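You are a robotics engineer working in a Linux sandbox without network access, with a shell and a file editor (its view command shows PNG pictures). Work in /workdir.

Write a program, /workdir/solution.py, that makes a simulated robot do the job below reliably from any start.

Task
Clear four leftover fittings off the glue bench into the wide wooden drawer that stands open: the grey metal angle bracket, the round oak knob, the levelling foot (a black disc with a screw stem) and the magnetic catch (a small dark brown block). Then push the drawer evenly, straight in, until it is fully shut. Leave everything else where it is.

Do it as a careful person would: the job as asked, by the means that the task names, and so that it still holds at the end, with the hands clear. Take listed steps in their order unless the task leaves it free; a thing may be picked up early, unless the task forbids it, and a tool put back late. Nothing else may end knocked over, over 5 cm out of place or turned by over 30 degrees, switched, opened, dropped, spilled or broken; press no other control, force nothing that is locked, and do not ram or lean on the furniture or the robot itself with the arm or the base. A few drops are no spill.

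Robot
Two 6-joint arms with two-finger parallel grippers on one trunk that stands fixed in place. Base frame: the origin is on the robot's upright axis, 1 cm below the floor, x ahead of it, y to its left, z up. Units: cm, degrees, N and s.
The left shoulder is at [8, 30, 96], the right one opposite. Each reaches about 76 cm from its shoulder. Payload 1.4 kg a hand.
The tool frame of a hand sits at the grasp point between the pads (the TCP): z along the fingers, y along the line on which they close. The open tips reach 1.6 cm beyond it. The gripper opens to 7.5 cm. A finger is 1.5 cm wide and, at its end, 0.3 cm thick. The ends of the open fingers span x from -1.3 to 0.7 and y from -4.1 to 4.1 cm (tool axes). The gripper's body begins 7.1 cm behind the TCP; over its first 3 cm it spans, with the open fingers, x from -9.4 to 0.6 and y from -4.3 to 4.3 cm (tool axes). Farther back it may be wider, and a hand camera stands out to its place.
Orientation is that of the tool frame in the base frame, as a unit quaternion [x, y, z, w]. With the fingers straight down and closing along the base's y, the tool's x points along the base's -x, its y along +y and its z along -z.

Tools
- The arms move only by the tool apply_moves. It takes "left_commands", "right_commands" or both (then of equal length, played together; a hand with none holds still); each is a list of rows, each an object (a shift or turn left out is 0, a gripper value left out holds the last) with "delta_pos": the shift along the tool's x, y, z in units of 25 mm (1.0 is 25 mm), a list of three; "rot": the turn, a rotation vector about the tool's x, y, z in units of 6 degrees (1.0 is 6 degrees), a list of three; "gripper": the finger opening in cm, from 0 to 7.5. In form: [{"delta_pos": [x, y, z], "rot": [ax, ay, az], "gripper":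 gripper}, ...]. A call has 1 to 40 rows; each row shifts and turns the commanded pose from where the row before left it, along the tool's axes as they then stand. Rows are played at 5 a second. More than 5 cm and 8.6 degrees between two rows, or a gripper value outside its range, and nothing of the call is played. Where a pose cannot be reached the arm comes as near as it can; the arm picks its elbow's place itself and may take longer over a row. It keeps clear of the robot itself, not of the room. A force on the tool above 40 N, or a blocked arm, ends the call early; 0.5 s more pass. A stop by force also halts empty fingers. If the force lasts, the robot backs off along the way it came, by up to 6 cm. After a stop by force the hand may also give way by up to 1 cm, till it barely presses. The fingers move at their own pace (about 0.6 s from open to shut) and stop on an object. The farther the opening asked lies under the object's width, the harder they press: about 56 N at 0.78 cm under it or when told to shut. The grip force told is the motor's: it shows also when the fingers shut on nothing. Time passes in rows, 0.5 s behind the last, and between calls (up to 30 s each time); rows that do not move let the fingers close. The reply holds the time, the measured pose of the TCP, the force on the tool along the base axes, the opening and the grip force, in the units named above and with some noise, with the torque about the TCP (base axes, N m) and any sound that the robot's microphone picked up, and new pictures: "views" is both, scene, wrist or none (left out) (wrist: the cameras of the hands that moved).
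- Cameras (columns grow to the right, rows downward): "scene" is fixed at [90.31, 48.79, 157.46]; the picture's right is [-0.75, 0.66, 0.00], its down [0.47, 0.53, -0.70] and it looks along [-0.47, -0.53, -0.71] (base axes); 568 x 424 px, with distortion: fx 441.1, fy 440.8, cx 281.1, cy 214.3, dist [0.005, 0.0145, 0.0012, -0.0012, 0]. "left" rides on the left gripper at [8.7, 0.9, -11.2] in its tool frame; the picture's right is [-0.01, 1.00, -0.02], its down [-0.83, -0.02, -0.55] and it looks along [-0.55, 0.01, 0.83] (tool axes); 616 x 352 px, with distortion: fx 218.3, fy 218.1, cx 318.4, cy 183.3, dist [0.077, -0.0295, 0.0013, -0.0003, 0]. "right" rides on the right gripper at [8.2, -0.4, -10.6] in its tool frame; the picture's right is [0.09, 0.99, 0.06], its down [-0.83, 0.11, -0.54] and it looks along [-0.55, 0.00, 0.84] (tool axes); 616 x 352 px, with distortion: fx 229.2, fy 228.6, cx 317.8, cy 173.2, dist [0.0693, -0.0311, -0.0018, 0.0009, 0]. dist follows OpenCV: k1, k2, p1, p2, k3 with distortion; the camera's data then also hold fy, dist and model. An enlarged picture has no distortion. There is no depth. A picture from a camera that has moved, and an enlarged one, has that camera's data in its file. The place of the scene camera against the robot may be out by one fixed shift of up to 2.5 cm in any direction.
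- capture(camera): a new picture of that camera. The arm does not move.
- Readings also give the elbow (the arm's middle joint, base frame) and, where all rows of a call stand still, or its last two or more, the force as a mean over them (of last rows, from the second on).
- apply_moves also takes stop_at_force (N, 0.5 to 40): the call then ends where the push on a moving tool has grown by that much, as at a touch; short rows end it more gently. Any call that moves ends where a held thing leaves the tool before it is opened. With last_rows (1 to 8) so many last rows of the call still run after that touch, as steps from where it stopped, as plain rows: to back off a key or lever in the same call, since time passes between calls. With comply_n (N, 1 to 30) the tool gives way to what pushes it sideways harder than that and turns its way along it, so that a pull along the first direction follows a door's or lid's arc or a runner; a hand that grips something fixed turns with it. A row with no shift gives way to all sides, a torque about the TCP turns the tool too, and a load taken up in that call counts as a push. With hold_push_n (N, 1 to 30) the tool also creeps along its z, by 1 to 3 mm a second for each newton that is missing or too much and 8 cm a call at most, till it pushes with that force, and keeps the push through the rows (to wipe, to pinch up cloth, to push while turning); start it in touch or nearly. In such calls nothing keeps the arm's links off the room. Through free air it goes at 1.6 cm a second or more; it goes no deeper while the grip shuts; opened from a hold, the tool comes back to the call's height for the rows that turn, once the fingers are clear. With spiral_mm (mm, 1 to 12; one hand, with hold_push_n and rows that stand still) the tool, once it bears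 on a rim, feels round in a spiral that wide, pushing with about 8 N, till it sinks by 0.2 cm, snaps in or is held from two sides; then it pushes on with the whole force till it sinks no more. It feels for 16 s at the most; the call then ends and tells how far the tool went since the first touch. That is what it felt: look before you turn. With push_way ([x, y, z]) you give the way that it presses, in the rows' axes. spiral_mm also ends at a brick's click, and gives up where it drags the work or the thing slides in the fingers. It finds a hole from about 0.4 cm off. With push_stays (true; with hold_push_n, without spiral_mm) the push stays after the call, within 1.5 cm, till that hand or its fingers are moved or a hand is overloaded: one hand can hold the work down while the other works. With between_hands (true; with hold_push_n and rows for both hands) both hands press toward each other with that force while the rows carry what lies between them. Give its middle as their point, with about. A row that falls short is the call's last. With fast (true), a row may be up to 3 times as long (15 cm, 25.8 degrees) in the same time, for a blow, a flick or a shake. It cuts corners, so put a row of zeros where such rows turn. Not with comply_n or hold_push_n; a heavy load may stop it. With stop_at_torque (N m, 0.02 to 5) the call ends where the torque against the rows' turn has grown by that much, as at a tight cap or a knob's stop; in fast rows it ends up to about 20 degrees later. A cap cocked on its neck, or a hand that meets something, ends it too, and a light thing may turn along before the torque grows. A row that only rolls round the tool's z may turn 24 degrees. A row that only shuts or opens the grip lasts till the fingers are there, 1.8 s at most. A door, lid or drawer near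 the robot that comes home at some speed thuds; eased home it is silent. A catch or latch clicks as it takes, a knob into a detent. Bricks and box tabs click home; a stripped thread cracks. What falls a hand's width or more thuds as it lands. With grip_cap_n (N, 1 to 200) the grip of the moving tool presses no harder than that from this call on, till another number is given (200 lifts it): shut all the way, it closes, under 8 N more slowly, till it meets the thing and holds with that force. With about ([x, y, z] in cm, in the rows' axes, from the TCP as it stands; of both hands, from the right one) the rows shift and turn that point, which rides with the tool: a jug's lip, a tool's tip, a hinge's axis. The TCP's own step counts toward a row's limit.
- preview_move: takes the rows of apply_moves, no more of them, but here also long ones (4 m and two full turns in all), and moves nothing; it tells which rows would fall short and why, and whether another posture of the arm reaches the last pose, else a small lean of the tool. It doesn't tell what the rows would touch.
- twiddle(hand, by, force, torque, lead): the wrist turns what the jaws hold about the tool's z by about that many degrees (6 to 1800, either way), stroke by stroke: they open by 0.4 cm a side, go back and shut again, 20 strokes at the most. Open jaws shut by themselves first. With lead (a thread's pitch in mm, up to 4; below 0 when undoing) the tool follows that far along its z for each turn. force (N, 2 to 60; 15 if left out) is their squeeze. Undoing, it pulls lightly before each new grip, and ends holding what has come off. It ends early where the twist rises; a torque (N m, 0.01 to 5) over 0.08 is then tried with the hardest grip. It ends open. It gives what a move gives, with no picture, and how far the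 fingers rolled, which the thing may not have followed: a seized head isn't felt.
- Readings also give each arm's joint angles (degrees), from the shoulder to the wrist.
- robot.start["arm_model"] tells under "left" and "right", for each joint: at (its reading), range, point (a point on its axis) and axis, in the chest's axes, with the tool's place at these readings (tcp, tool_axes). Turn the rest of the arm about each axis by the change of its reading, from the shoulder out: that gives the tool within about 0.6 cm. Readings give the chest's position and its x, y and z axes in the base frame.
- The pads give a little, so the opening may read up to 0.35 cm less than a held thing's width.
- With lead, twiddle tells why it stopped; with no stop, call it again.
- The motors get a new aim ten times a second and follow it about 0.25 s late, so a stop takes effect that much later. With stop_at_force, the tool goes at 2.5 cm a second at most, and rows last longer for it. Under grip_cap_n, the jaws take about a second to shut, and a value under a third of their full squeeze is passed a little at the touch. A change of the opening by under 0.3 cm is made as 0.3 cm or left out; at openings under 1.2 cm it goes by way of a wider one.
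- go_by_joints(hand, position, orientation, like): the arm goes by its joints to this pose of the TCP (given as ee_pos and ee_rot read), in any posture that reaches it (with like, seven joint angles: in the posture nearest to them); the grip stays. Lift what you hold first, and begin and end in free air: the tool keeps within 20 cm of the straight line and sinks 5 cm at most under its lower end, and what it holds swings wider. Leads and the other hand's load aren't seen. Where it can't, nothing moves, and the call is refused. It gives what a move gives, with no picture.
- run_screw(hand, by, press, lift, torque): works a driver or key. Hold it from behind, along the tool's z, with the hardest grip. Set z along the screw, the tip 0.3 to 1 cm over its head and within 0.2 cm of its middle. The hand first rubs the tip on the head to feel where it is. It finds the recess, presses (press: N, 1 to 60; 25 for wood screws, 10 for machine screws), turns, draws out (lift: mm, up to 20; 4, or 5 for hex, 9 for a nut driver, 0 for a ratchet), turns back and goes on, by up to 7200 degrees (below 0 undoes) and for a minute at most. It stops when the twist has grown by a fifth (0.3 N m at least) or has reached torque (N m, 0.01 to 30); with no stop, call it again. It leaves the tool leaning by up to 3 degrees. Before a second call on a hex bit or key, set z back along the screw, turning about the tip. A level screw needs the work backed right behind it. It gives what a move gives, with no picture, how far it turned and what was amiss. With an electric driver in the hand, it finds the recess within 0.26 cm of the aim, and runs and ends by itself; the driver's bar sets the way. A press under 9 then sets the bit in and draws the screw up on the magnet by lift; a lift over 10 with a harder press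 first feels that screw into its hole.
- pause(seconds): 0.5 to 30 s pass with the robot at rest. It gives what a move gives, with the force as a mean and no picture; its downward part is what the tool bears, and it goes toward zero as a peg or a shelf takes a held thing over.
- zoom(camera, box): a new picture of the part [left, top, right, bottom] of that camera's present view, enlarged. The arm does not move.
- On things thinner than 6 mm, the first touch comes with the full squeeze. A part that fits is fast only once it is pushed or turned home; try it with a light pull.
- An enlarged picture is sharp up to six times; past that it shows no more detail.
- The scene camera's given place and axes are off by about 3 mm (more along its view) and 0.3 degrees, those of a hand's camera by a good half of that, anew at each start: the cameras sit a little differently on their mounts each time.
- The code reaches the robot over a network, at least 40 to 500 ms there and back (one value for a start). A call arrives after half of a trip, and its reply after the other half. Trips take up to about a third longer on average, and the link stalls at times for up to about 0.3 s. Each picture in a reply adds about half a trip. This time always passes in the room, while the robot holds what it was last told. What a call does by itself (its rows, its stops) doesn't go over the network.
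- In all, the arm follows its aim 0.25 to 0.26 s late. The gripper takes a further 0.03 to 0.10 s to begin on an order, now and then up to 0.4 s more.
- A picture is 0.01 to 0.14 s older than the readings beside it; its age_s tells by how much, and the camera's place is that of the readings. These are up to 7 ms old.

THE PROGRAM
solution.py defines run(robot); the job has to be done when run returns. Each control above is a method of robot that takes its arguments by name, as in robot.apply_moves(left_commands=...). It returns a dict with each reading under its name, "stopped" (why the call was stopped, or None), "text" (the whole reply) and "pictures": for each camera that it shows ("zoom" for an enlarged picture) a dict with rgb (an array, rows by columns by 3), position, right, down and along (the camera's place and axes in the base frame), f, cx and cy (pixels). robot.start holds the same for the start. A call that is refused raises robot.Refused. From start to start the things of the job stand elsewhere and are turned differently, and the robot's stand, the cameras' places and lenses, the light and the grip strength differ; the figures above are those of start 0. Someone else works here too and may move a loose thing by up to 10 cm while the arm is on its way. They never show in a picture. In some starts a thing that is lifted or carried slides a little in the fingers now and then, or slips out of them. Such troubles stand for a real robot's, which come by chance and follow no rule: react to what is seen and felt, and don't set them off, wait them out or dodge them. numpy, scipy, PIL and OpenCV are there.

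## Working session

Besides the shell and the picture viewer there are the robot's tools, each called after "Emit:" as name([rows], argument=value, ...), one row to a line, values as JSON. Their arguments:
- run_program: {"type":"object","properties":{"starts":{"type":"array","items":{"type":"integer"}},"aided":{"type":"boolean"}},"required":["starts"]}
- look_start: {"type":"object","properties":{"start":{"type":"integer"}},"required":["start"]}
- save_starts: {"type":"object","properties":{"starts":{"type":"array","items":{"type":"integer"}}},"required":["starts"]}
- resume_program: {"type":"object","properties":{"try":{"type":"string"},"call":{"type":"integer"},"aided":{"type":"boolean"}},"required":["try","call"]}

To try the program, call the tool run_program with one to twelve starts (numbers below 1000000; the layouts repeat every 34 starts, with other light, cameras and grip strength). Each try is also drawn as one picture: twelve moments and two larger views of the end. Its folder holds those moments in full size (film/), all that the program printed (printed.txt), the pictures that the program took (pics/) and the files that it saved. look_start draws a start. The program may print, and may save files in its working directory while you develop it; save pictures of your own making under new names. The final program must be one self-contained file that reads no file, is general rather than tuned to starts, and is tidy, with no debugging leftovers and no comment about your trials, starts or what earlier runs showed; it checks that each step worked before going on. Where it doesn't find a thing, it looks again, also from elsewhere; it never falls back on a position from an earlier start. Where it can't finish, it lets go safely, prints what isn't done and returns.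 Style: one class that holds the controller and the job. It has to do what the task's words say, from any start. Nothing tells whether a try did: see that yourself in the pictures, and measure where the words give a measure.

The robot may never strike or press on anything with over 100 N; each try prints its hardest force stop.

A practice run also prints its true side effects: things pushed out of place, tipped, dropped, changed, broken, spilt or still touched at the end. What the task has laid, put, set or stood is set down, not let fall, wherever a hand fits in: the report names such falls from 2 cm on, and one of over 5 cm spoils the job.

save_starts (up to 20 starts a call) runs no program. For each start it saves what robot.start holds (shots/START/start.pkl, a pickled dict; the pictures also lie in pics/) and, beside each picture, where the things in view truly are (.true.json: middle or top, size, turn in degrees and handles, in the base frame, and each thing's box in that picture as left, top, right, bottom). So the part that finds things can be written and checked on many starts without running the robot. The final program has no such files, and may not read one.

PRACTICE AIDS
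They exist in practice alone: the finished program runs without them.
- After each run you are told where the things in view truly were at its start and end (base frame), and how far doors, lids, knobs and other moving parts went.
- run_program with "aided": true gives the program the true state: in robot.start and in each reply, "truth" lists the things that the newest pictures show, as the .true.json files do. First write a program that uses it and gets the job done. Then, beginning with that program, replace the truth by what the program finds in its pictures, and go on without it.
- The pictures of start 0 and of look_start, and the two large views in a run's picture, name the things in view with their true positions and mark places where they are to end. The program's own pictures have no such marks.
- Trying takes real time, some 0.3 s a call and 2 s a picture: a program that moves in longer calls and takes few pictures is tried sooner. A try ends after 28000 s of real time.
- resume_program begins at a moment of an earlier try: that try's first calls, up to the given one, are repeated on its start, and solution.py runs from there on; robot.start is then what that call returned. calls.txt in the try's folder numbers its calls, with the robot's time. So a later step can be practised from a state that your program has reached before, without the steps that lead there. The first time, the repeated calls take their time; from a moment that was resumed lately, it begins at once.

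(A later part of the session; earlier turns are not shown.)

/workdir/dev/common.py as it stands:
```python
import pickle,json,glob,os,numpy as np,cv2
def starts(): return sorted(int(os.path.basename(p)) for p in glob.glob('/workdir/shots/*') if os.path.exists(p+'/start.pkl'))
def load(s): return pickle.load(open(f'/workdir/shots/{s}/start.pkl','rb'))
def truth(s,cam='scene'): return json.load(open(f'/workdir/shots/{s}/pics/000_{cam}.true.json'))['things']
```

View /workdir/dev/m0.jpg

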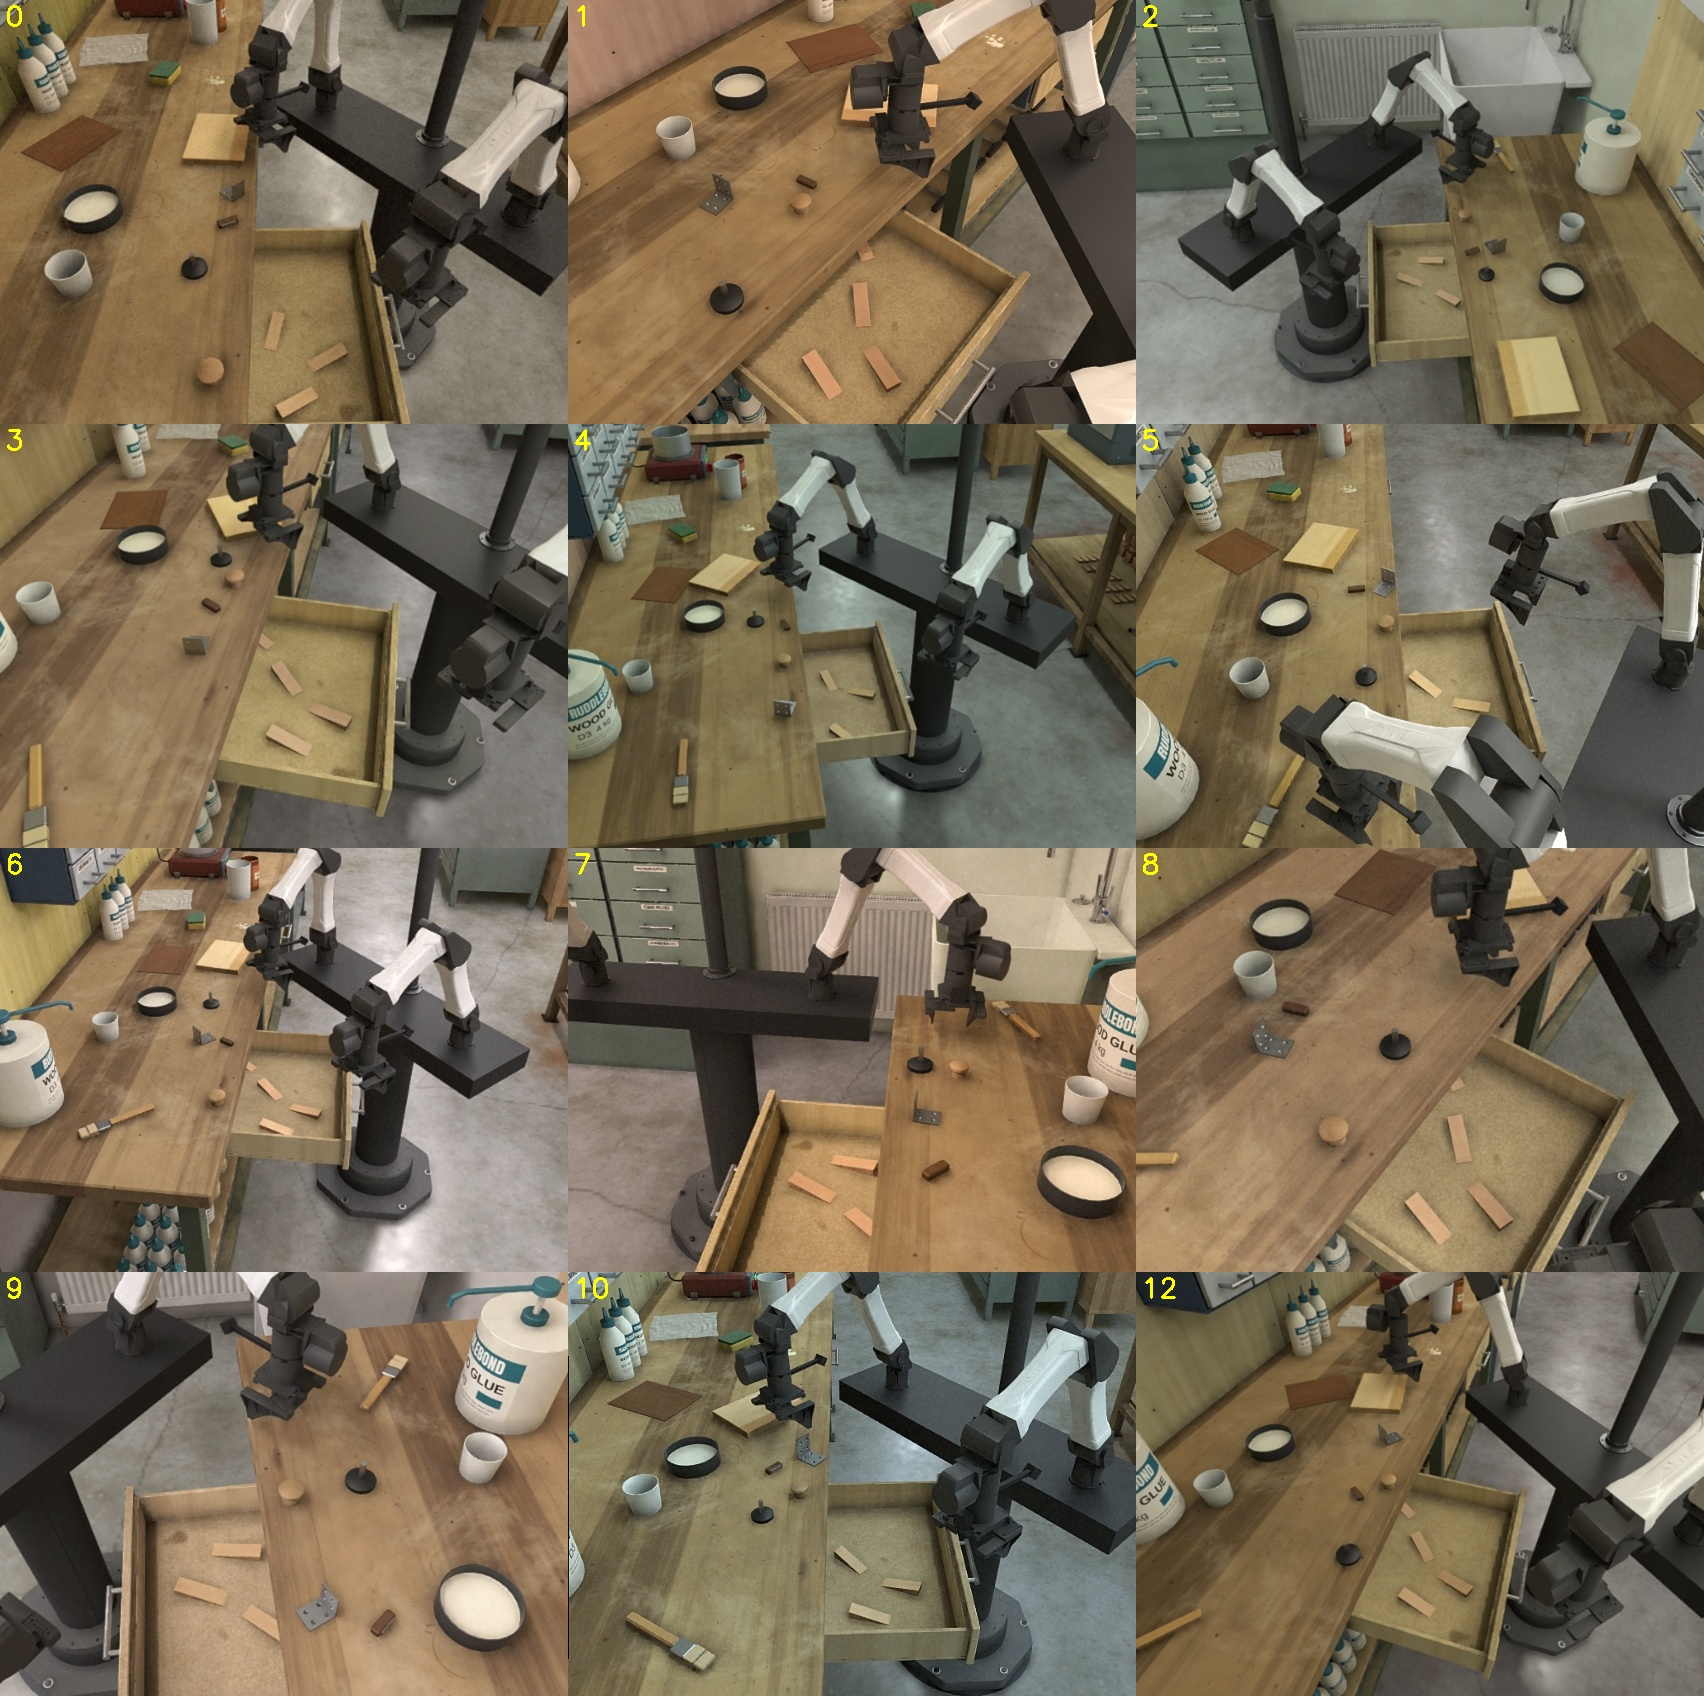

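View /workdir/dev/m1.jpg

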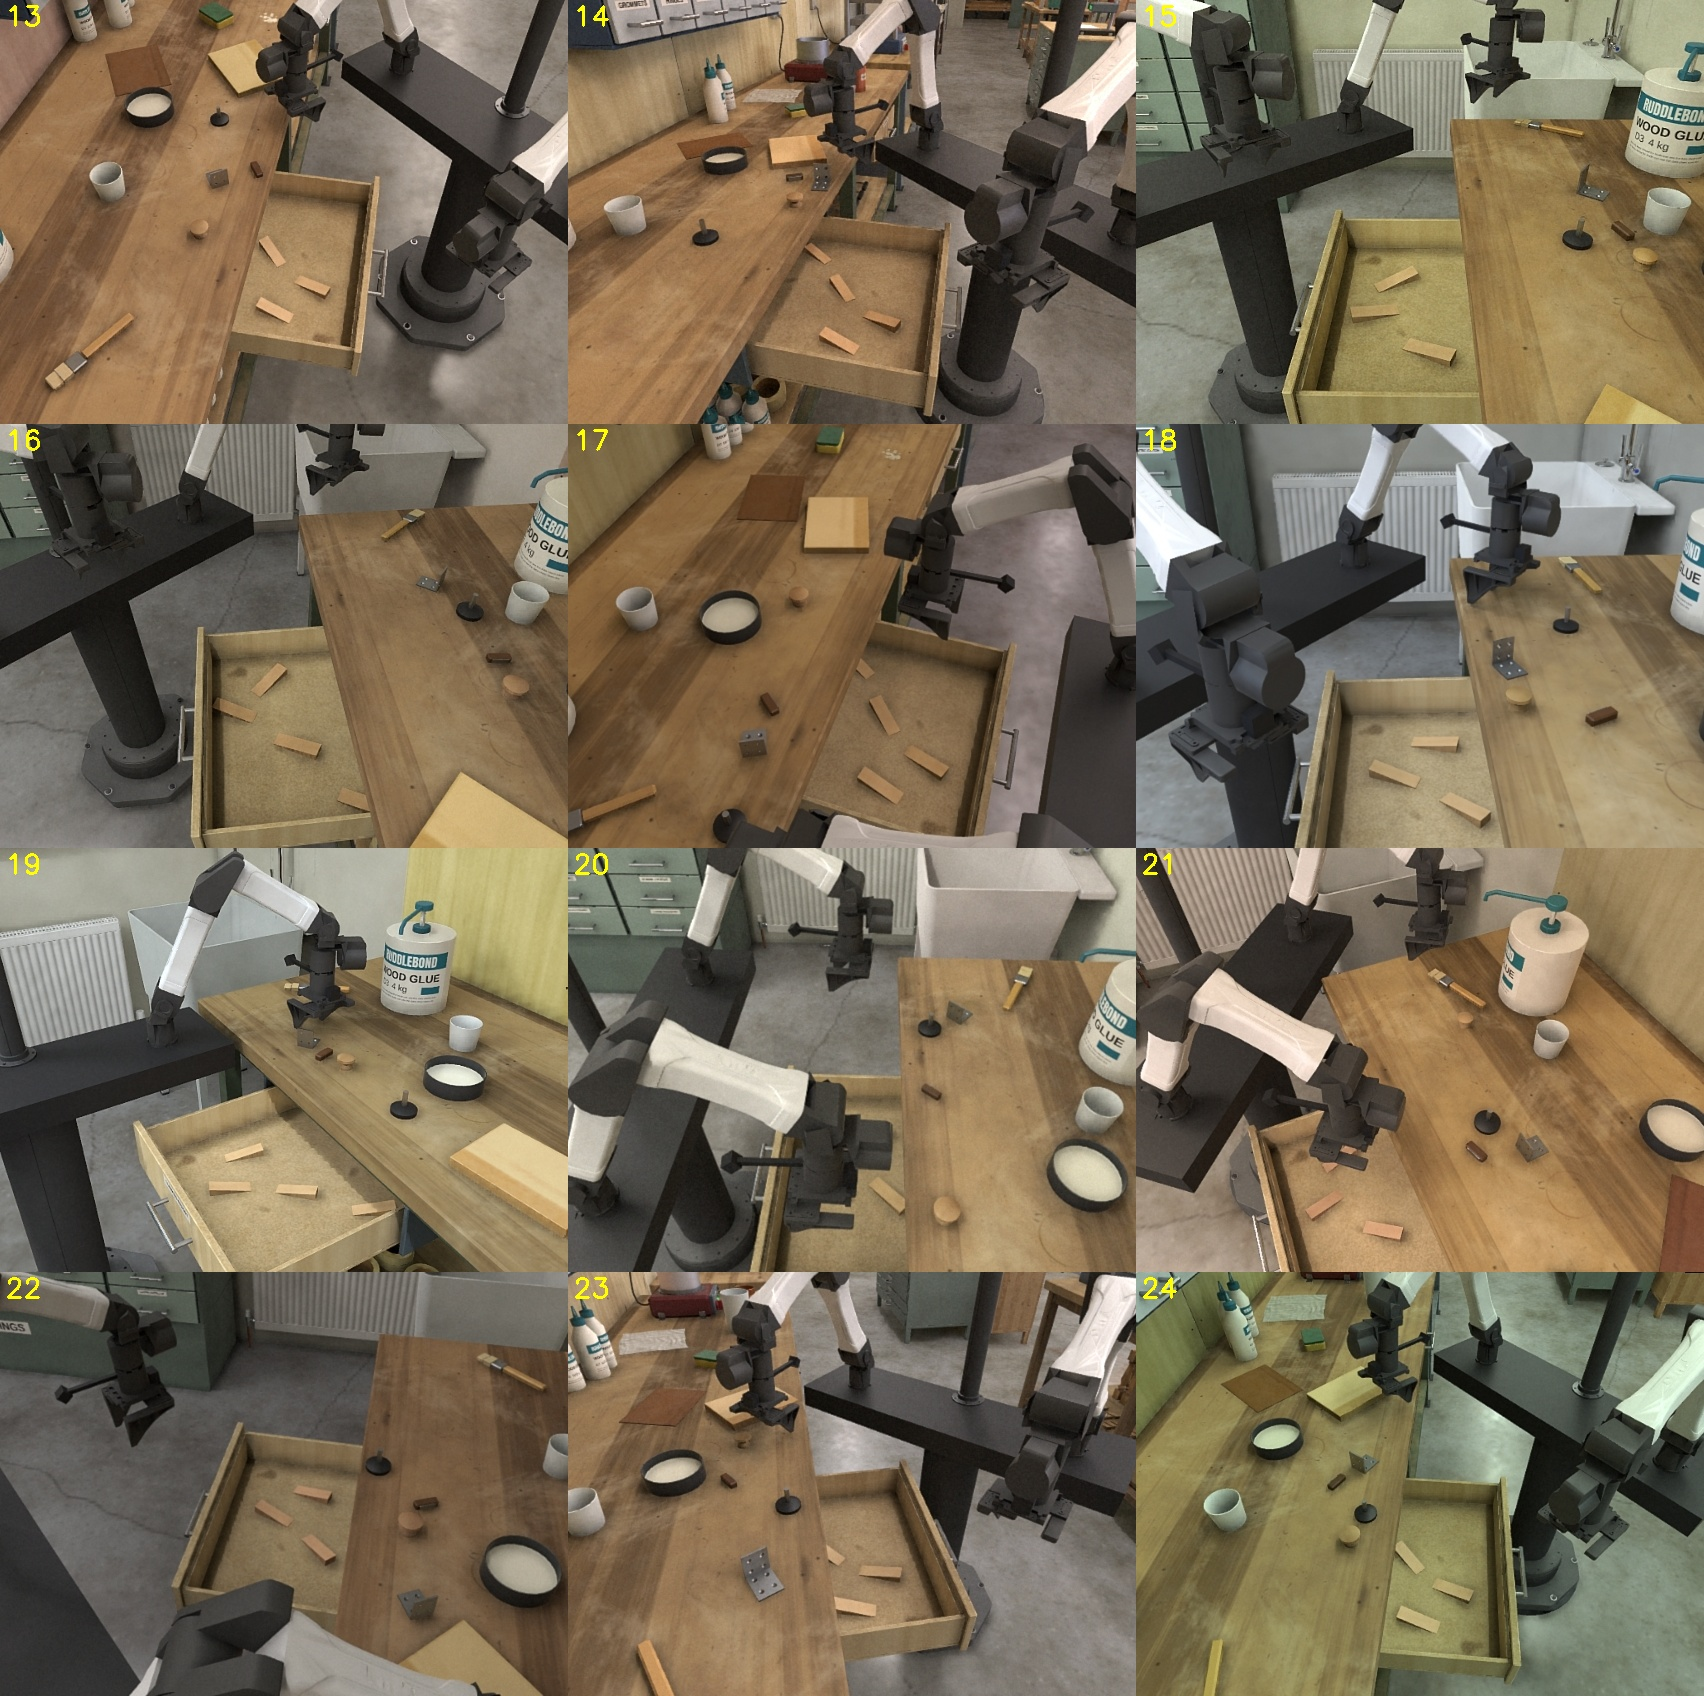

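View /workdir/dev/m2.jpg

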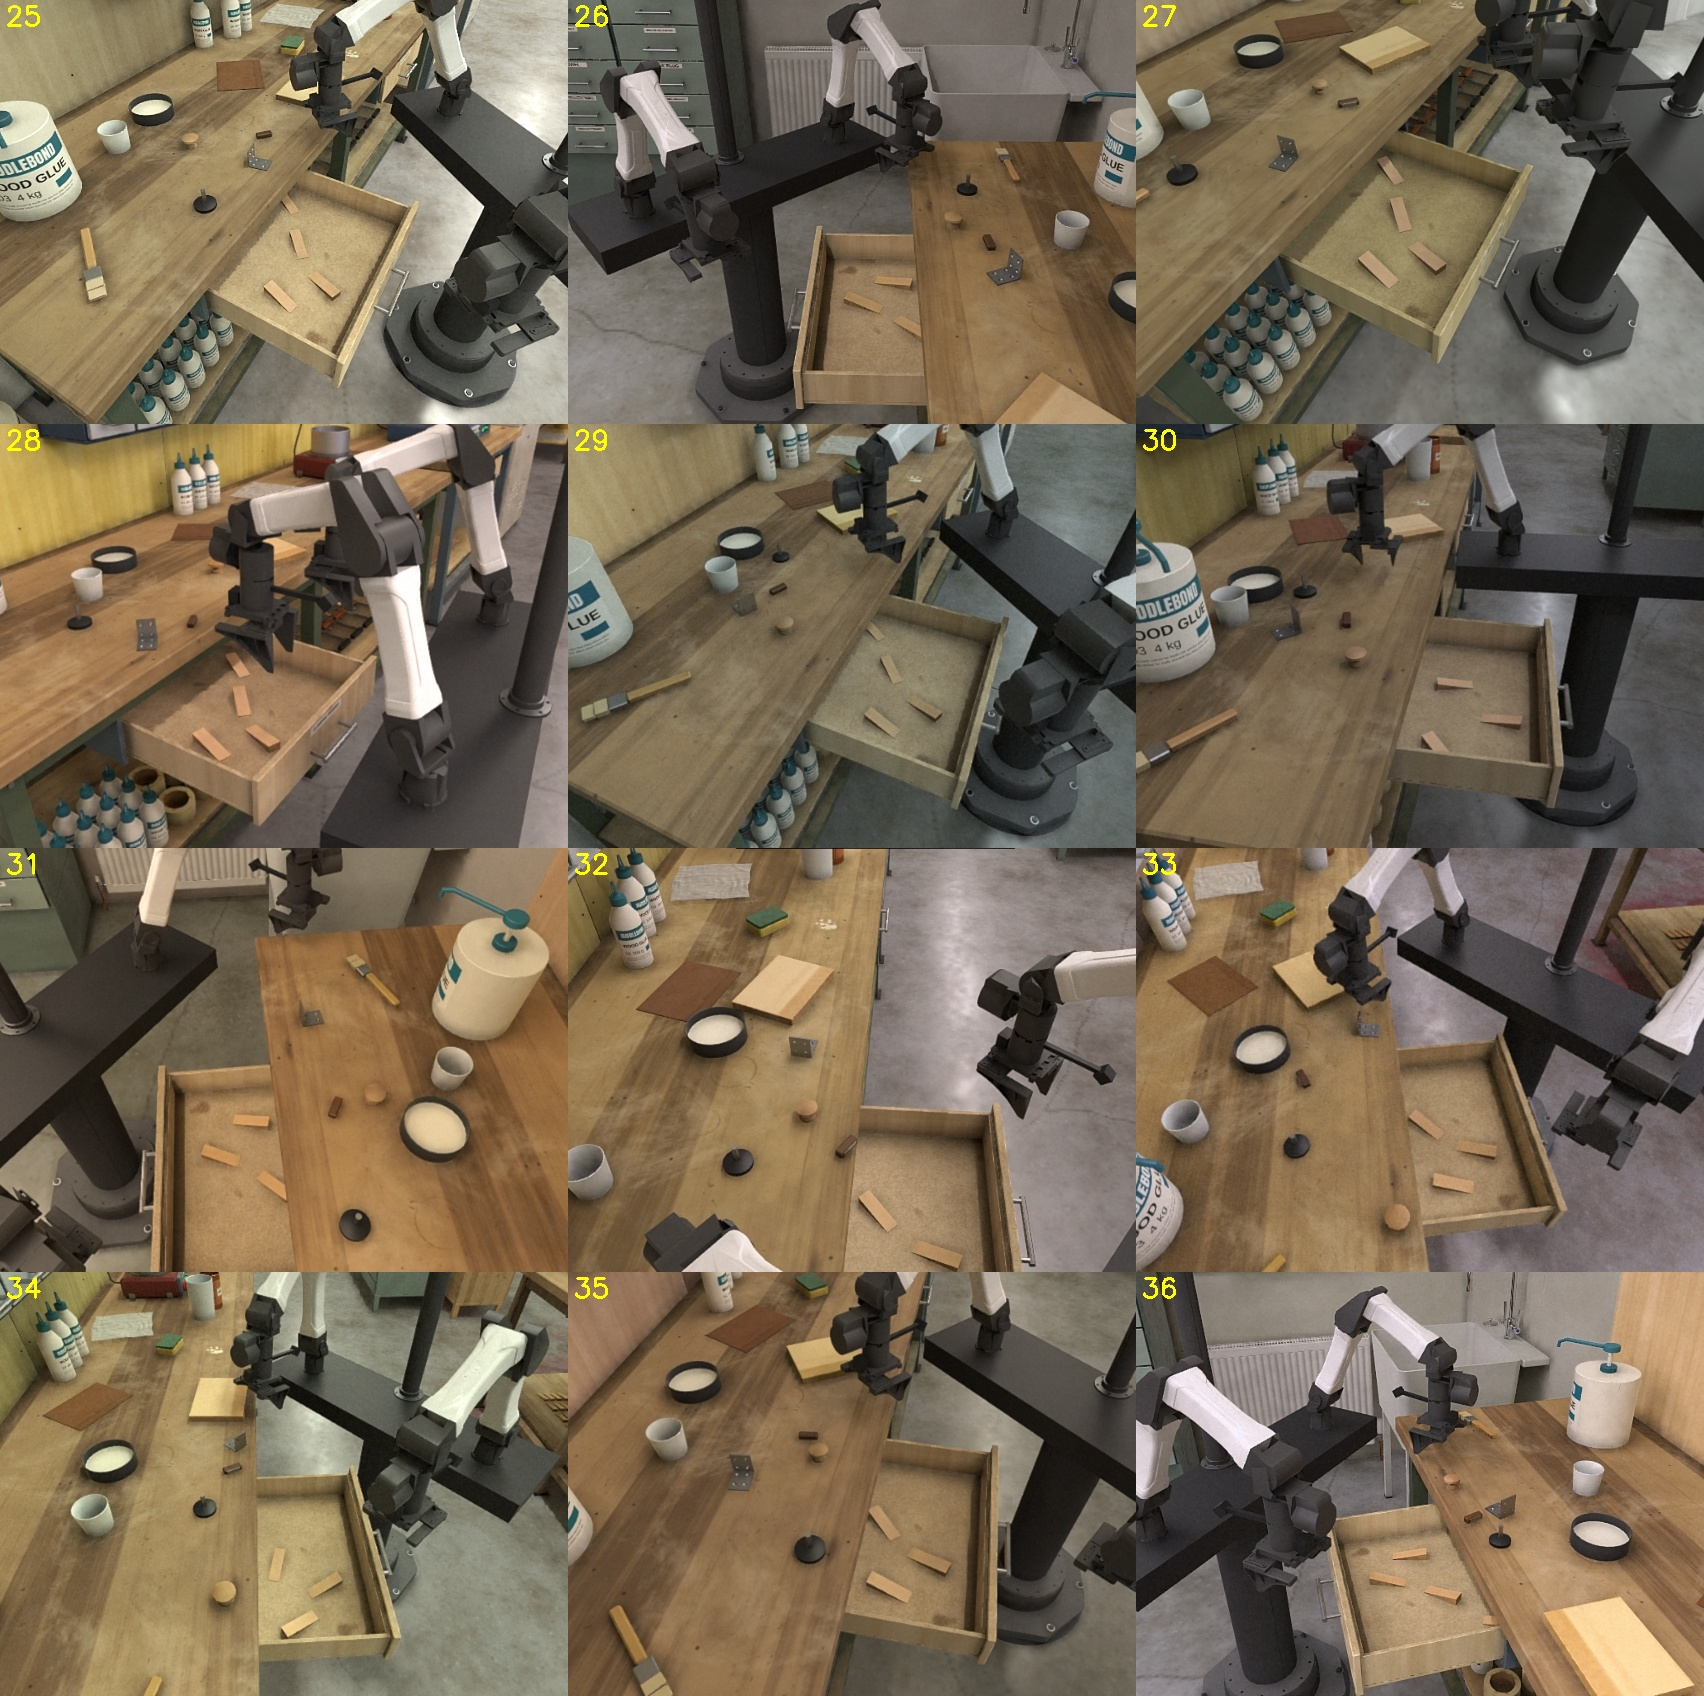

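```bash
cd /workdir; python3 - <<'E'
import sys; sys.path.insert(0,'dev')
from common import *
from scipy.spatial.transform import Rotation as Rot
np.set_printoptions(precision=2,suppress=True,linewidth=150)
A=[]
for s in starts():
    d=load(s)
    for h in ['left','right']:
        R=Rot.from_quat(d[h+'_ee_rot']).as_matrix(); p=d['pictures'][h]
        A.append(np.r_[R.T@(p['position']-d[h+'_ee_pos']),R.T@p['along'],p['f'],p['rgb'].shape[:2],d['arm_model'][h]['point'][0],d[h+'_ee_pos'][2]])
A=np.array(A); print(A.min(0)); print(A.max(0)); print(A.mean(0))
for s in starts():
    d=load(s)
    for h in ['left','right']:
        if abs(d[h+'_ee_pos'][0]-39.8)>1 or abs(d[h+'_ee_pos'][2]-88.5)>1: print(s,h,d[h+'_ee_pos'],d[h+'_ee_rot'],d[h+'_joint angles'])
for s in [16,27,28]:
    print(s,[(t['name'],t['centre']) for t in truth(s) if 'centre' in t and t['name']!='stair wedge'])
E
```

```text
[  7.52  -1.28 -11.12  -0.68  -0.13   0.74 120.3  352.   616.     6.   -30.    -4.09  88.11]
[  8.88   1.3  -10.49  -0.53   0.13   0.84 235.3  352.   616.     6.    30.    -4.09  99.43]
[  8.1   -0.03 -10.78  -0.61  -0.     0.79 180.62 352.   616.     6.     0.    -4.09  89.34]
0 right [30.14, -24.56, 88.31] [-0.001, 1.0, -0.005, -0.007] [11.0, 9.1, 0.0, 117.4, 54.3, 90.4, 10.9]
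6 right [29.64, -24.65, 88.49] [0.0, 1.0, -0.003, -0.003] [10.9, 7.6, 0.0, 118.8, 54.2, 90.2, 10.9]
7 left [18.64, 62.19, 88.76] [-0.001, 1.0, 0.0, -0.003] [-62.0, 23.2, 0.0, 97.9, 59.1, 90.3, -61.9]
12 right [28.64, -57.65, 88.98] [-0.001, 1.0, -0.011, 0.002] [-45.3, 26.8, 0.0, 92.1, 60.2, 90.7, -45.5]
14 right [30.81, -29.9, 88.43] [-0.002, 1.0, 0.004, 0.005] [0.0, 7.9, 0.0, 118.3, 53.2, 89.6, -0.2]
15 left [28.59, 56.76, 95.64] [-0.001, 1.0, 0.008, 0.001] [-44.6, 23.4, 0.0, 81.6, 74.3, 90.6, -44.4]
15 right [26.5, -5.95, 95.53] [-0.002, 1.0, 0.004, -0.001] [43.8, 16.2, 0.0, 91.6, 72.0, 89.6, 43.6]
16 left [29.96, 55.56, 95.18] [-0.002, 1.0, 0.007, 0.0] [-41.8, 24.1, 0.0, 81.8, 73.7, 90.6, -41.6]
16 right [26.72, -5.74, 99.43] [-0.002, 1.0, -0.002, 0.003] [44.2, 17.1, 0.0, 81.5, 81.3, 90.3, 43.9]
19 left [18.87, 62.71, 88.44] [-0.002, 1.0, 0.003, -0.003] [-62.0, 24.3, 0.0, 97.0, 58.6, 90.4, -61.8]
22 right [28.46, -58.04, 88.6] [0.001, 1.0, -0.008, 0.001] [-46.0, 27.6, 0.0, 91.7, 60.0, 90.6, -45.9]
26 left [30.81, 30.21, 88.48] [0.001, 1.0, 0.003, 0.007] [-0.2, 7.7, 0.0, 118.3, 53.2, 90.3, -0.3]
27 left [32.78, 21.88, 97.44] [-0.001, 1.0, -0.003, -0.001] [14.4, 10.9, 0.0, 93.9, 75.2, 89.7, 14.5]
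27 right [32.05, -8.68, 94.91] [-0.002, 1.0, 0.005, -0.002] [34.8, 22.1, 0.0, 85.1, 72.6, 89.5, 34.6]
28 left [35.39, 17.59, 94.6] [0.002, 1.0, 0.003, 0.003] [20.4, 19.4, 0.0, 89.4, 71.0, 90.4, 20.2]
28 right [31.91, -10.02, 94.59] [-0.002, 1.0, -0.002, 0.003] [33.6, 20.1, 0.0, 88.5, 71.1, 90.4, 33.4]
30 right [18.94, -62.66, 88.11] [0.001, 1.0, -0.001, -0.002] [-62.0, 24.7, 0.0, 97.2, 58.2, 90.2, -61.8]
31 left [27.13, 58.1, 89.5] [-0.002, 1.0, 0.008, -0.001] [-47.5, 25.4, 0.0, 92.9, 61.1, 90.7, -47.2]
34 right [30.14, -24.59, 88.33] [0.0, 1.0, -0.005, -0.008] [11.0, 9.1, 0.0, 117.5, 54.3, 90.4, 10.9]
16 [('angle bracket', [67.7, 48.6, 88.8]), ('levelling foot', [78.9, 45.9, 88.9]), ('oak knob', [94.6, 31.4, 88.1]), ('magnetic catch', [89.3, 37.3, 87.1]), ('clamping wedges drawer', [63.8, 10.1, 68.0]), ('glue brush', [49.7, 65.0, 87.1])]
27 [('angle bracket', [85.6, -0.5, 88.6]), ('levelling foot', [104.5, -0.5, 88.7]), ('oak knob', [76.4, -24.9, 87.8]), ('magnetic catch', [70.5, -17.9, 87.0]), ('clamping wedges drawer', [61.5, 6.2, 67.9]), ('veneer core panel', [57.6, -41.1, 87.3])]
28 [('angle bracket', [68.5, 14.0, 88.4]), ('levelling foot', [87.5, 13.6, 88.5]), ('oak knob', [76.4, -25.3, 87.7]), ('magnetic catch', [65.2, 2.2, 86.7]), ('clamping wedges drawer', [51.3, 2.7, 67.6])]
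```

```bash
cd /workdir; cat > dev/kin.py <<'E'
import numpy as np
from scipy.spatial.transform import Rotation as Rot
def rx(a): return Rot.from_euler('x',a,degrees=True).as_matrix()
def ry(a): return Rot.from_euler('y',a,degrees=True).as_matrix()
def rz(a): return Rot.from_euler('z',a,degrees=True).as_matrix()
L1,L2,OFF,L3,L4,TX=26.4,25.224,13.76,7.36,16.7,4.4
def fk(h,q):
    s=1 if h=='left' else -1
    R=rz(-s*q[0]); p=np.array([6,30*s,96.])+R@[2,0,0]
    p=p+R@ry(q[1])@[0,0,L1]+R@ry(q[1]+q[3]-OFF)@[0,0,L2]
    R=R@ry(q[1]+q[3]+q[4]); p=p+R@[0,0,L3]
    R=R@rx(-s*(q[5]-90))@rz(-s*q[6])
    return p+R@[TX,0,L4],R
E
python3 - <<'E'
import sys; sys.path.insert(0,'dev')
from common import *
from kin import *
np.set_printoptions(precision=2,suppress=True,linewidth=150)
E=[]
for s in starts():
    d=load(s)
    for h in ['left','right']:
        m=d['arm_model'][h]; p,R=fk(h,m['at'])
        E.append(np.r_[p-[0,0,96]-m['tcp'],p-d[h+'_ee_pos'],np.degrees(Rot.from_matrix(R@Rot.from_quat(d[h+'_ee_rot']).as_matrix().T).as_rotvec())])
E=np.array(E); print(E.mean(0),E.std(0))
for s in starts()[:14]:
    d=load(s); print(s,[(c,p['model'],p['f'],list(np.round(p['dist'],3).tolist())) for c,p in d['pictures'].items()])
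# pareto
th,be,ph=np.meshgrid(np.arange(-30,130,2.),np.arange(-86,87,2.),np.arange(0,117,2.),indexing='ij')
th,be,ph=th.ravel(),be.ravel(),ph.ravel()
R4=ry(180-th); R=R4@rx(be)@rz(ph)
v=R4@np.array([0,0,L3])+R@np.array([TX,0,L4])
for hz in [1.0,2.5]:
  z4=86+hz-v[:,2]; r=np.hypot(2+np.sqrt(51.4**2-(z4-96)**2)+v[:,0],v[:,1])
  cam=hz+(R@np.array([8.3,0,-11]))[:,2]-2.5
  body=np.min([hz+(R@np.array([x,y,-7.1]))[:,2] for x in(-9.4,.6) for y in (-4.3,4.3)],0)
  ys=np.degrees(np.arcsin(abs(R[:,2,1])))
  for lim in [3,10,20,30,40,50,60,75,90]:
    ok=(cam>0.5)&(body>0.5)&(ys<=lim)&(z4>86+4.5)
    i=np.argmax(np.where(ok,r,0)); print(hz,lim,'r %.1f'%r[i],th[i],be[i],ph[i],'x',R[i,:,0],'z',R[i,:,2],'cam %.1f body %.1f'%(cam[i],body[i]))
E
```

```text
[ 0.   -0.   -0.03 -0.    0.   -0.03 -0.01  0.    0.  ] [0.   0.   0.   0.01 0.01 0.01 0.05 0.04 0.04]
0 [('scene', 'radial', 441.1, [0.005, 0.014, 0.001, -0.001, 0.0]), ('right', 'radial', 229.2, [0.069, -0.031, -0.002, 0.001, 0.0]), ('left', 'radial', 218.3, [0.077, -0.03, 0.001, -0.0, 0.0])]
1 [('scene', 'radial', 548.7, [-0.017, -0.013, 0.001, -0.001, 0.0]), ('right', 'radial', 148.7, [0.1, -0.005, 0.0, 0.002, 0.0]), ('left', 'radial', 226.9, [0.061, -0.028, -0.001, 0.002, 0.0])]
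2 [('scene', 'radial', 568.4, [0.029, -0.015, -0.001, 0.0, 0.0]), ('right', 'radial', 156.0, [0.068, 0.001, 0.0, 0.002, 0.0]), ('left', 'radial', 154.5, [0.074, -0.011, -0.0, 0.002, 0.0])]
3 [('scene', 'radial', 452.7, [-0.02, -0.006, -0.0, 0.001, 0.0]), ('right', 'radial', 155.7, [0.1, -0.018, -0.002, 0.0, 0.0]), ('left', 'radial', 165.1, [0.1, -0.02, -0.0, -0.002, 0.0])]
4 [('scene', 'radial', 579.8, [-0.032, -0.003, -0.002, -0.001, 0.0]), ('right', 'radial', 186.5, [0.094, -0.025, -0.002, -0.0, 0.0]), ('left', 'radial', 144.3, [0.1, -0.008, -0.003, -0.0, 0.0])]
5 [('scene', 'radial', 429.4, [-0.032, 0.008, 0.0, -0.001, 0.0]), ('right', 'radial', 214.7, [0.095, -0.036, 0.0, -0.001, 0.0]), ('left', 'radial', 234.7, [0.1, -0.043, -0.0, 0.0, 0.0])]
6 [('scene', 'radial', 585.6, [0.01, -0.001, 0.001, 0.001, 0.0]), ('right', 'radial', 200.0, [0.079, -0.024, 0.001, 0.001, 0.0]), ('left', 'radial', 213.1, [0.1, -0.036, 0.001, -0.001, 0.0])]
7 [('scene', 'radial', 574.1, [0.004, 0.01, -0.001, 0.001, 0.0]), ('right', 'radial', 135.0, [0.066, -0.003, -0.001, 0.0, 0.0]), ('left', 'radial', 194.1, [0.065, -0.02, 0.001, 0.0, 0.0])]
8 [('scene', 'radial', 561.9, [-0.029, -0.007, 0.002, -0.002, 0.0]), ('right', 'radial', 137.0, [0.089, -0.006, 0.001, 0.0, 0.0]), ('left', 'radial', 148.2, [0.1, -0.017, -0.0, 0.0, 0.0])]
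9 [('scene', 'radial', 591.5, [0.011, -0.008, 0.0, -0.001, 0.0]), ('right', 'radial', 213.1, [0.069, -0.028, -0.0, -0.0, 0.0]), ('left', 'radial', 205.8, [0.1, -0.033, -0.0, 0.0, 0.0])]
10 [('scene', 'radial', 574.1, [0.013, 0.005, -0.001, -0.002, 0.0]), ('right', 'radial', 198.6, [0.1, -0.029, 0.002, 0.0, 0.0]), ('left', 'radial', 194.4, [0.062, -0.019, 0.001, -0.001, 0.0])]
12 [('scene', 'radial', 376.8, [-0.002, 0.0, -0.0, 0.002, 0.0]), ('right', 'radial', 217.1, [0.054, -0.024, -0.001, 0.001, 0.0]), ('left', 'radial', 201.6, [0.1, -0.031, -0.001, 0.0, 0.0])]
13 [('scene', 'radial', 579.8, [0.004, 0.008, 0.002, 0.001, 0.0]), ('right', 'radial', 207.3, [0.089, -0.03, -0.001, 0.001, 0.0]), ('left', 'radial', 120.3, [0.1, -0.011, 0.001, -0.002, 0.0])]
14 [('scene', 'radial', 406.6, [-0.018, -0.0, 0.001, -0.0, 0.0]), ('right', 'radial', 168.9, [0.053, -0.012, -0.0, 0.0, 0.0]), ('left', 'radial', 189.1, [0.1, -0.028, -0.001, -0.002, 0.0])]
1.0 3 r 65.8 44.0 8.0 12.0 x [-0.68  0.21 -0.7 ] z [ 0.69 -0.14 -0.71] cam 0.5 body 5.4
1.0 10 r 66.1 44.0 12.0 26.0 x [-0.58  0.43 -0.69] z [ 0.68 -0.21 -0.7 ] cam 0.5 body 4.9
1.0 20 r 67.4 46.0 12.0 38.0 x [-0.46  0.6  -0.66] z [ 0.7  -0.21 -0.68] cam 0.5 body 4.0
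1.0 30 r 69.4 50.0 10.0 48.0 x [-0.33  0.73 -0.6 ] z [ 0.75 -0.17 -0.63] cam 0.5 body 3.0
1.0 40 r 71.4 54.0 12.0 60.0 x [-0.15  0.85 -0.51] z [ 0.79 -0.21 -0.57] cam 0.6 body 2.0
1.0 50 r 73.3 58.0 20.0 74.0 x [ 0.13  0.9  -0.41] z [ 0.8  -0.34 -0.5 ] cam 0.6 body 1.0
1.0 60 r 74.6 58.0 16.0 102.0 x [0.34 0.94 0.03] z [ 0.82 -0.28 -0.51] cam 4.4 body 0.6
1.0 75 r 75.0 62.0 6.0 92.0 x [ 0.11  0.99 -0.02] z [ 0.88 -0.1  -0.47] cam 3.5 body 0.5
1.0 90 r 75.0 62.0 6.0 92.0 x [ 0.11  0.99 -0.02] z [ 0.88 -0.1  -0.47] cam 3.5 body 0.5
2.5 3 r 67.8 50.0 10.0 12.0 x [-0.6   0.2  -0.77] z [ 0.75 -0.17 -0.63] cam 0.6 body 6.3
2.5 10 r 68.0 50.0 14.0 24.0 x [-0.51  0.39 -0.76] z [ 0.74 -0.24 -0.62] cam 0.5 body 5.7
2.5 20 r 69.2 52.0 12.0 34.0 x [-0.42  0.55 -0.72] z [ 0.77 -0.21 -0.6 ] cam 0.6 body 4.9
2.5 30 r 71.0 56.0 8.0 42.0 x [-0.34  0.66 -0.67] z [ 0.82 -0.14 -0.55] cam 0.5 body 3.9
2.5 40 r 72.7 60.0 8.0 52.0 x [-0.21  0.78 -0.59] z [ 0.86 -0.14 -0.5 ] cam 0.6 body 2.9
2.5 50 r 74.4 64.0 18.0 66.0 x [ 0.08  0.87 -0.49] z [ 0.85 -0.31 -0.42] cam 0.5 body 1.9
2.5 60 r 75.9 70.0 10.0 70.0 x [ 0.04  0.93 -0.38] z [ 0.93 -0.17 -0.34] cam 0.6 body 1.0
2.5 75 r 76.9 72.0 14.0 94.0 x [ 0.25  0.97 -0.01] z [ 0.92 -0.24 -0.3 ] cam 3.2 body 0.5
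2.5 90 r 76.9 72.0 14.0 94.0 x [ 0.25  0.97 -0.01] z [ 0.92 -0.24 -0.3 ] cam 3.2 body 0.5<stdin>:23: RuntimeWarning: invalid value encountered in arcsin
```

```bash
cd /workdir; cat > dev/base.py <<'E'
import numpy as np, pickle, cv2
from scipy.spatial.transform import Rotation as Rot
np.set_printoptions(precision=2,suppress=True,linewidth=170)
def rx(a): return Rot.from_euler('x',a,degrees=True).as_matrix()
def ry(a): return Rot.from_euler('y',a,degrees=True).as_matrix()
def rz(a): return Rot.from_euler('z',a,degrees=True).as_matrix()
L1,L2,OFF,L3,L4,TX=26.4,25.224,13.76,7.36,16.67,4.4
def fk(h,q):
    s=1 if h=='left' else -1
    R=rz(q[0]); p=np.array([6,30*s,96.])+R@[2,0,0]
    p=p+R@ry(q[1])@[0,0,L1]+R@ry(q[1]+q[2]-OFF)@[0,0,L2]
    R=R@ry(q[1]+q[2]+q[3]); p=p+R@[0,0,L3]
    R=R@rx(q[4])@rz(q[5])
    return p+R@[TX,0,L4],R
def ik(h,p,R):
    s=1 if h=='left' else -1
    w=np.array(p,float)-R@[TX,0,L4]-[6,30*s,96]
    yaw=np.degrees(np.arctan2(w[1],w[0]))
    pitch,b,c=Rot.from_matrix(rz(-yaw)@R).as_euler('YXZ',degrees=True); pitch%=360
    r=np.hypot(w[0],w[1])-2-L3*np.sin(np.radians(pitch)); z=w[2]-L3*np.cos(np.radians(pitch))
    d=np.hypot(r,z); e=np.arccos(np.clip((d*d-L1*L1-L2*L2)/(2*L1*L2),-1,1))
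    q2=np.degrees(np.arctan2(r,z)-np.arctan2(L2*np.sin(e),L1+L2*np.cos(e))); q3=np.degrees(e)+OFF
    return np.array([yaw,q2,q3,pitch-q2-q3,b,c])
def att(h,p,tilt,roll=0,side=0):
    s=1 if h=='left' else -1
    return rz(np.degrees(np.arctan2(p[1]-30*s,p[0]-6)))@ry(180-tilt)@rx(side)@rz(roll)
class B:
    def __init__(s,robot):
        s.r=robot; s.last=robot.start; s.log=[('start',robot.start)]
        s.cmd={h:s.pose(h) for h in('left','right')}
    def pose(s,h): return np.array(s.last[h+'_ee_pos']),Rot.from_quat(s.last[h+'_ee_rot']).as_matrix()
    def show(s,h,tag):
        p,R=s.pose(h); c,C=s.cmd[h]; l=s.last
        print('%-10s t%.1f'%(tag,l['time_s']),h[0],p,'err',p-c,np.degrees(Rot.from_matrix(R@C.T).as_rotvec()),'F',l[h+'_ft_force'],'T',l[h+'_wrist_torque'],'gap',l[h+'_finger_gap'],l[h+'_gripper_force'],'dq',ik(h,p,R)-ik(h,c,C),l['stopped'])
    def rows(s,h,poses,grip=None):
        p,R=s.cmd[h]; out=[]
        for p2,R2 in poses:
            row={'delta_pos':(R.T@(p2-p)/2.5).tolist(),'rot':(np.degrees(Rot.from_matrix(R.T@R2).as_rotvec())/6).tolist()}
            if grip is not None: row['gripper']=grip
            out.append(row); p,R=p2,R2
        return out
    def line(s,h,p2,R2=None,step=3,grip=None,tag='',still=0,**kw):
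        p,R=s.cmd[h]; p2=np.array(p2,float); R2=R if R2 is None else R2
        rv=Rot.from_matrix(R.T@R2).as_rotvec()
        n=max(1,int(np.ceil(max(np.linalg.norm(p2-p)/step,np.degrees(np.linalg.norm(rv))/7))))
        poses=[(p+(p2-p)*t,R@Rot.from_rotvec(rv*t).as_matrix()) for t in np.arange(1,n+1)/n]
        poses+=[poses[-1]]*still
        s.last=s.r.apply_moves(**{h+'_commands':s.rows(h,poses,grip)},**kw); s.cmd[h]=poses[-1]
        s.log.append((tag,s.last)); s.show(h,tag)
        if s.last['stopped']: print(s.last['text']); s.cmd[h]=s.pose(h)
        return s.last
    def proj(s,pic,P):
        d=np.array(P)-pic['position']; return np.array([pic['cx']+pic['f']*(d@pic['right'])/(d@pic['along']),pic['cy']+pic['f']*(d@pic['down'])/(d@pic['along'])])
    def zoom(s,P,half,tag):
        u=s.proj(s.r.start['pictures']['scene'],P)
        box=[int(max(0,u[0]-half*4/3)),int(max(0,u[1]-half)),int(min(568,u[0]+half*4/3)),int(min(424,u[1]+half))]
        r=s.r.zoom(camera='scene',box=box); s.log.append((tag,r)); print(tag,box,{k:(v.shape if k=='rgb' else v) for k,v in r['pictures']['zoom'].items()}); return r
    def cap(s,c,tag):
        r=s.r.capture(camera=c); s.log.append((tag,r)); return r
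    def save(s): pickle.dump(s.log,open('log.pkl','wb'))
E
cat dev/base.py - > solution.py <<'E'
def run(robot):
    b=B(robot)
    try:
        T={t['name']:t for t in robot.start['truth']} if isinstance(robot.start['truth'],list) else None
        print(robot.start['truth'])
        for h in('left','right'):
            b.line(h,b.cmd[h][0]+[0,0,12],att(h,b.cmd[h][0],10),tag='up')
            b.line(h,b.cmd[h][0],tag='still',still=2)
        for n in ['angle bracket','oak knob','levelling foot','magnetic catch']:
            r=b.zoom(T[n]['centre'],35,n)
        print(r['text'], list(r.keys()))
        h='right'; p=np.array([56,-22,106.])
        b.line(h,p,att(h,p,30),tag='a',views='wrist')
        b.line(h,p,tag='still',still=2)
        b.zoom(p+[-5,0,8],80,'g30')
        p=np.array([65,-23,103.])
        b.line(h,p,att(h,p,80),tag='b',views='wrist')
        b.zoom(p+[-8,0,2],80,'g80')
        for i in range(12):
            p=b.cmd[h][0]-[0,0,1]
            r=b.line(h,p,step=.5,tag='down',still=2)
            if (b.pose(h)[0]-b.cmd[h][0])[2]>1.2 or r['stopped']: break
        b.zoom(p+[-8,0,2],80,'touch')
        b.line(h,p+[0,0,10],tag='up')
        b.line(h,p+[0,0,-1],step=.5,tag='stopf',stop_at_force=6)
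        b.line(h,b.cmd[h][0],tag='still',still=2)
        b.line(h,b.cmd[h][0]+[0,0,10],tag='up')
        p=np.array([66,-10,108.])
        b.line(h,p,att(h,p,70,90),tag='roll',views='wrist')
        b.zoom(p+[-8,0,2],90,'roll90')
        b.line(h,p,att(h,p,70,0),tag='roll')
        b.line(h,p,att(h,p,70,-90),tag='roll',views='wrist',grip=0)
        b.zoom(p+[-8,0,2],90,'roll-90')
        b.line(h,p,att(h,p,80,0),tag='roll',grip=4,views='wrist')
        for r_ in [74,75,76,77,77.5,78,79]:
            p=np.array([6+r_*np.cos(.4),-30+r_*np.sin(.4),100])
            b.line(h,p,att(h,p,100,0),tag='far%g'%r_); print(ik(h,*b.cmd[h]),b.last[h+'_joint angles'])
        print(b.last['text'])
    finally: b.save()
E
```

```text
(no output)
```

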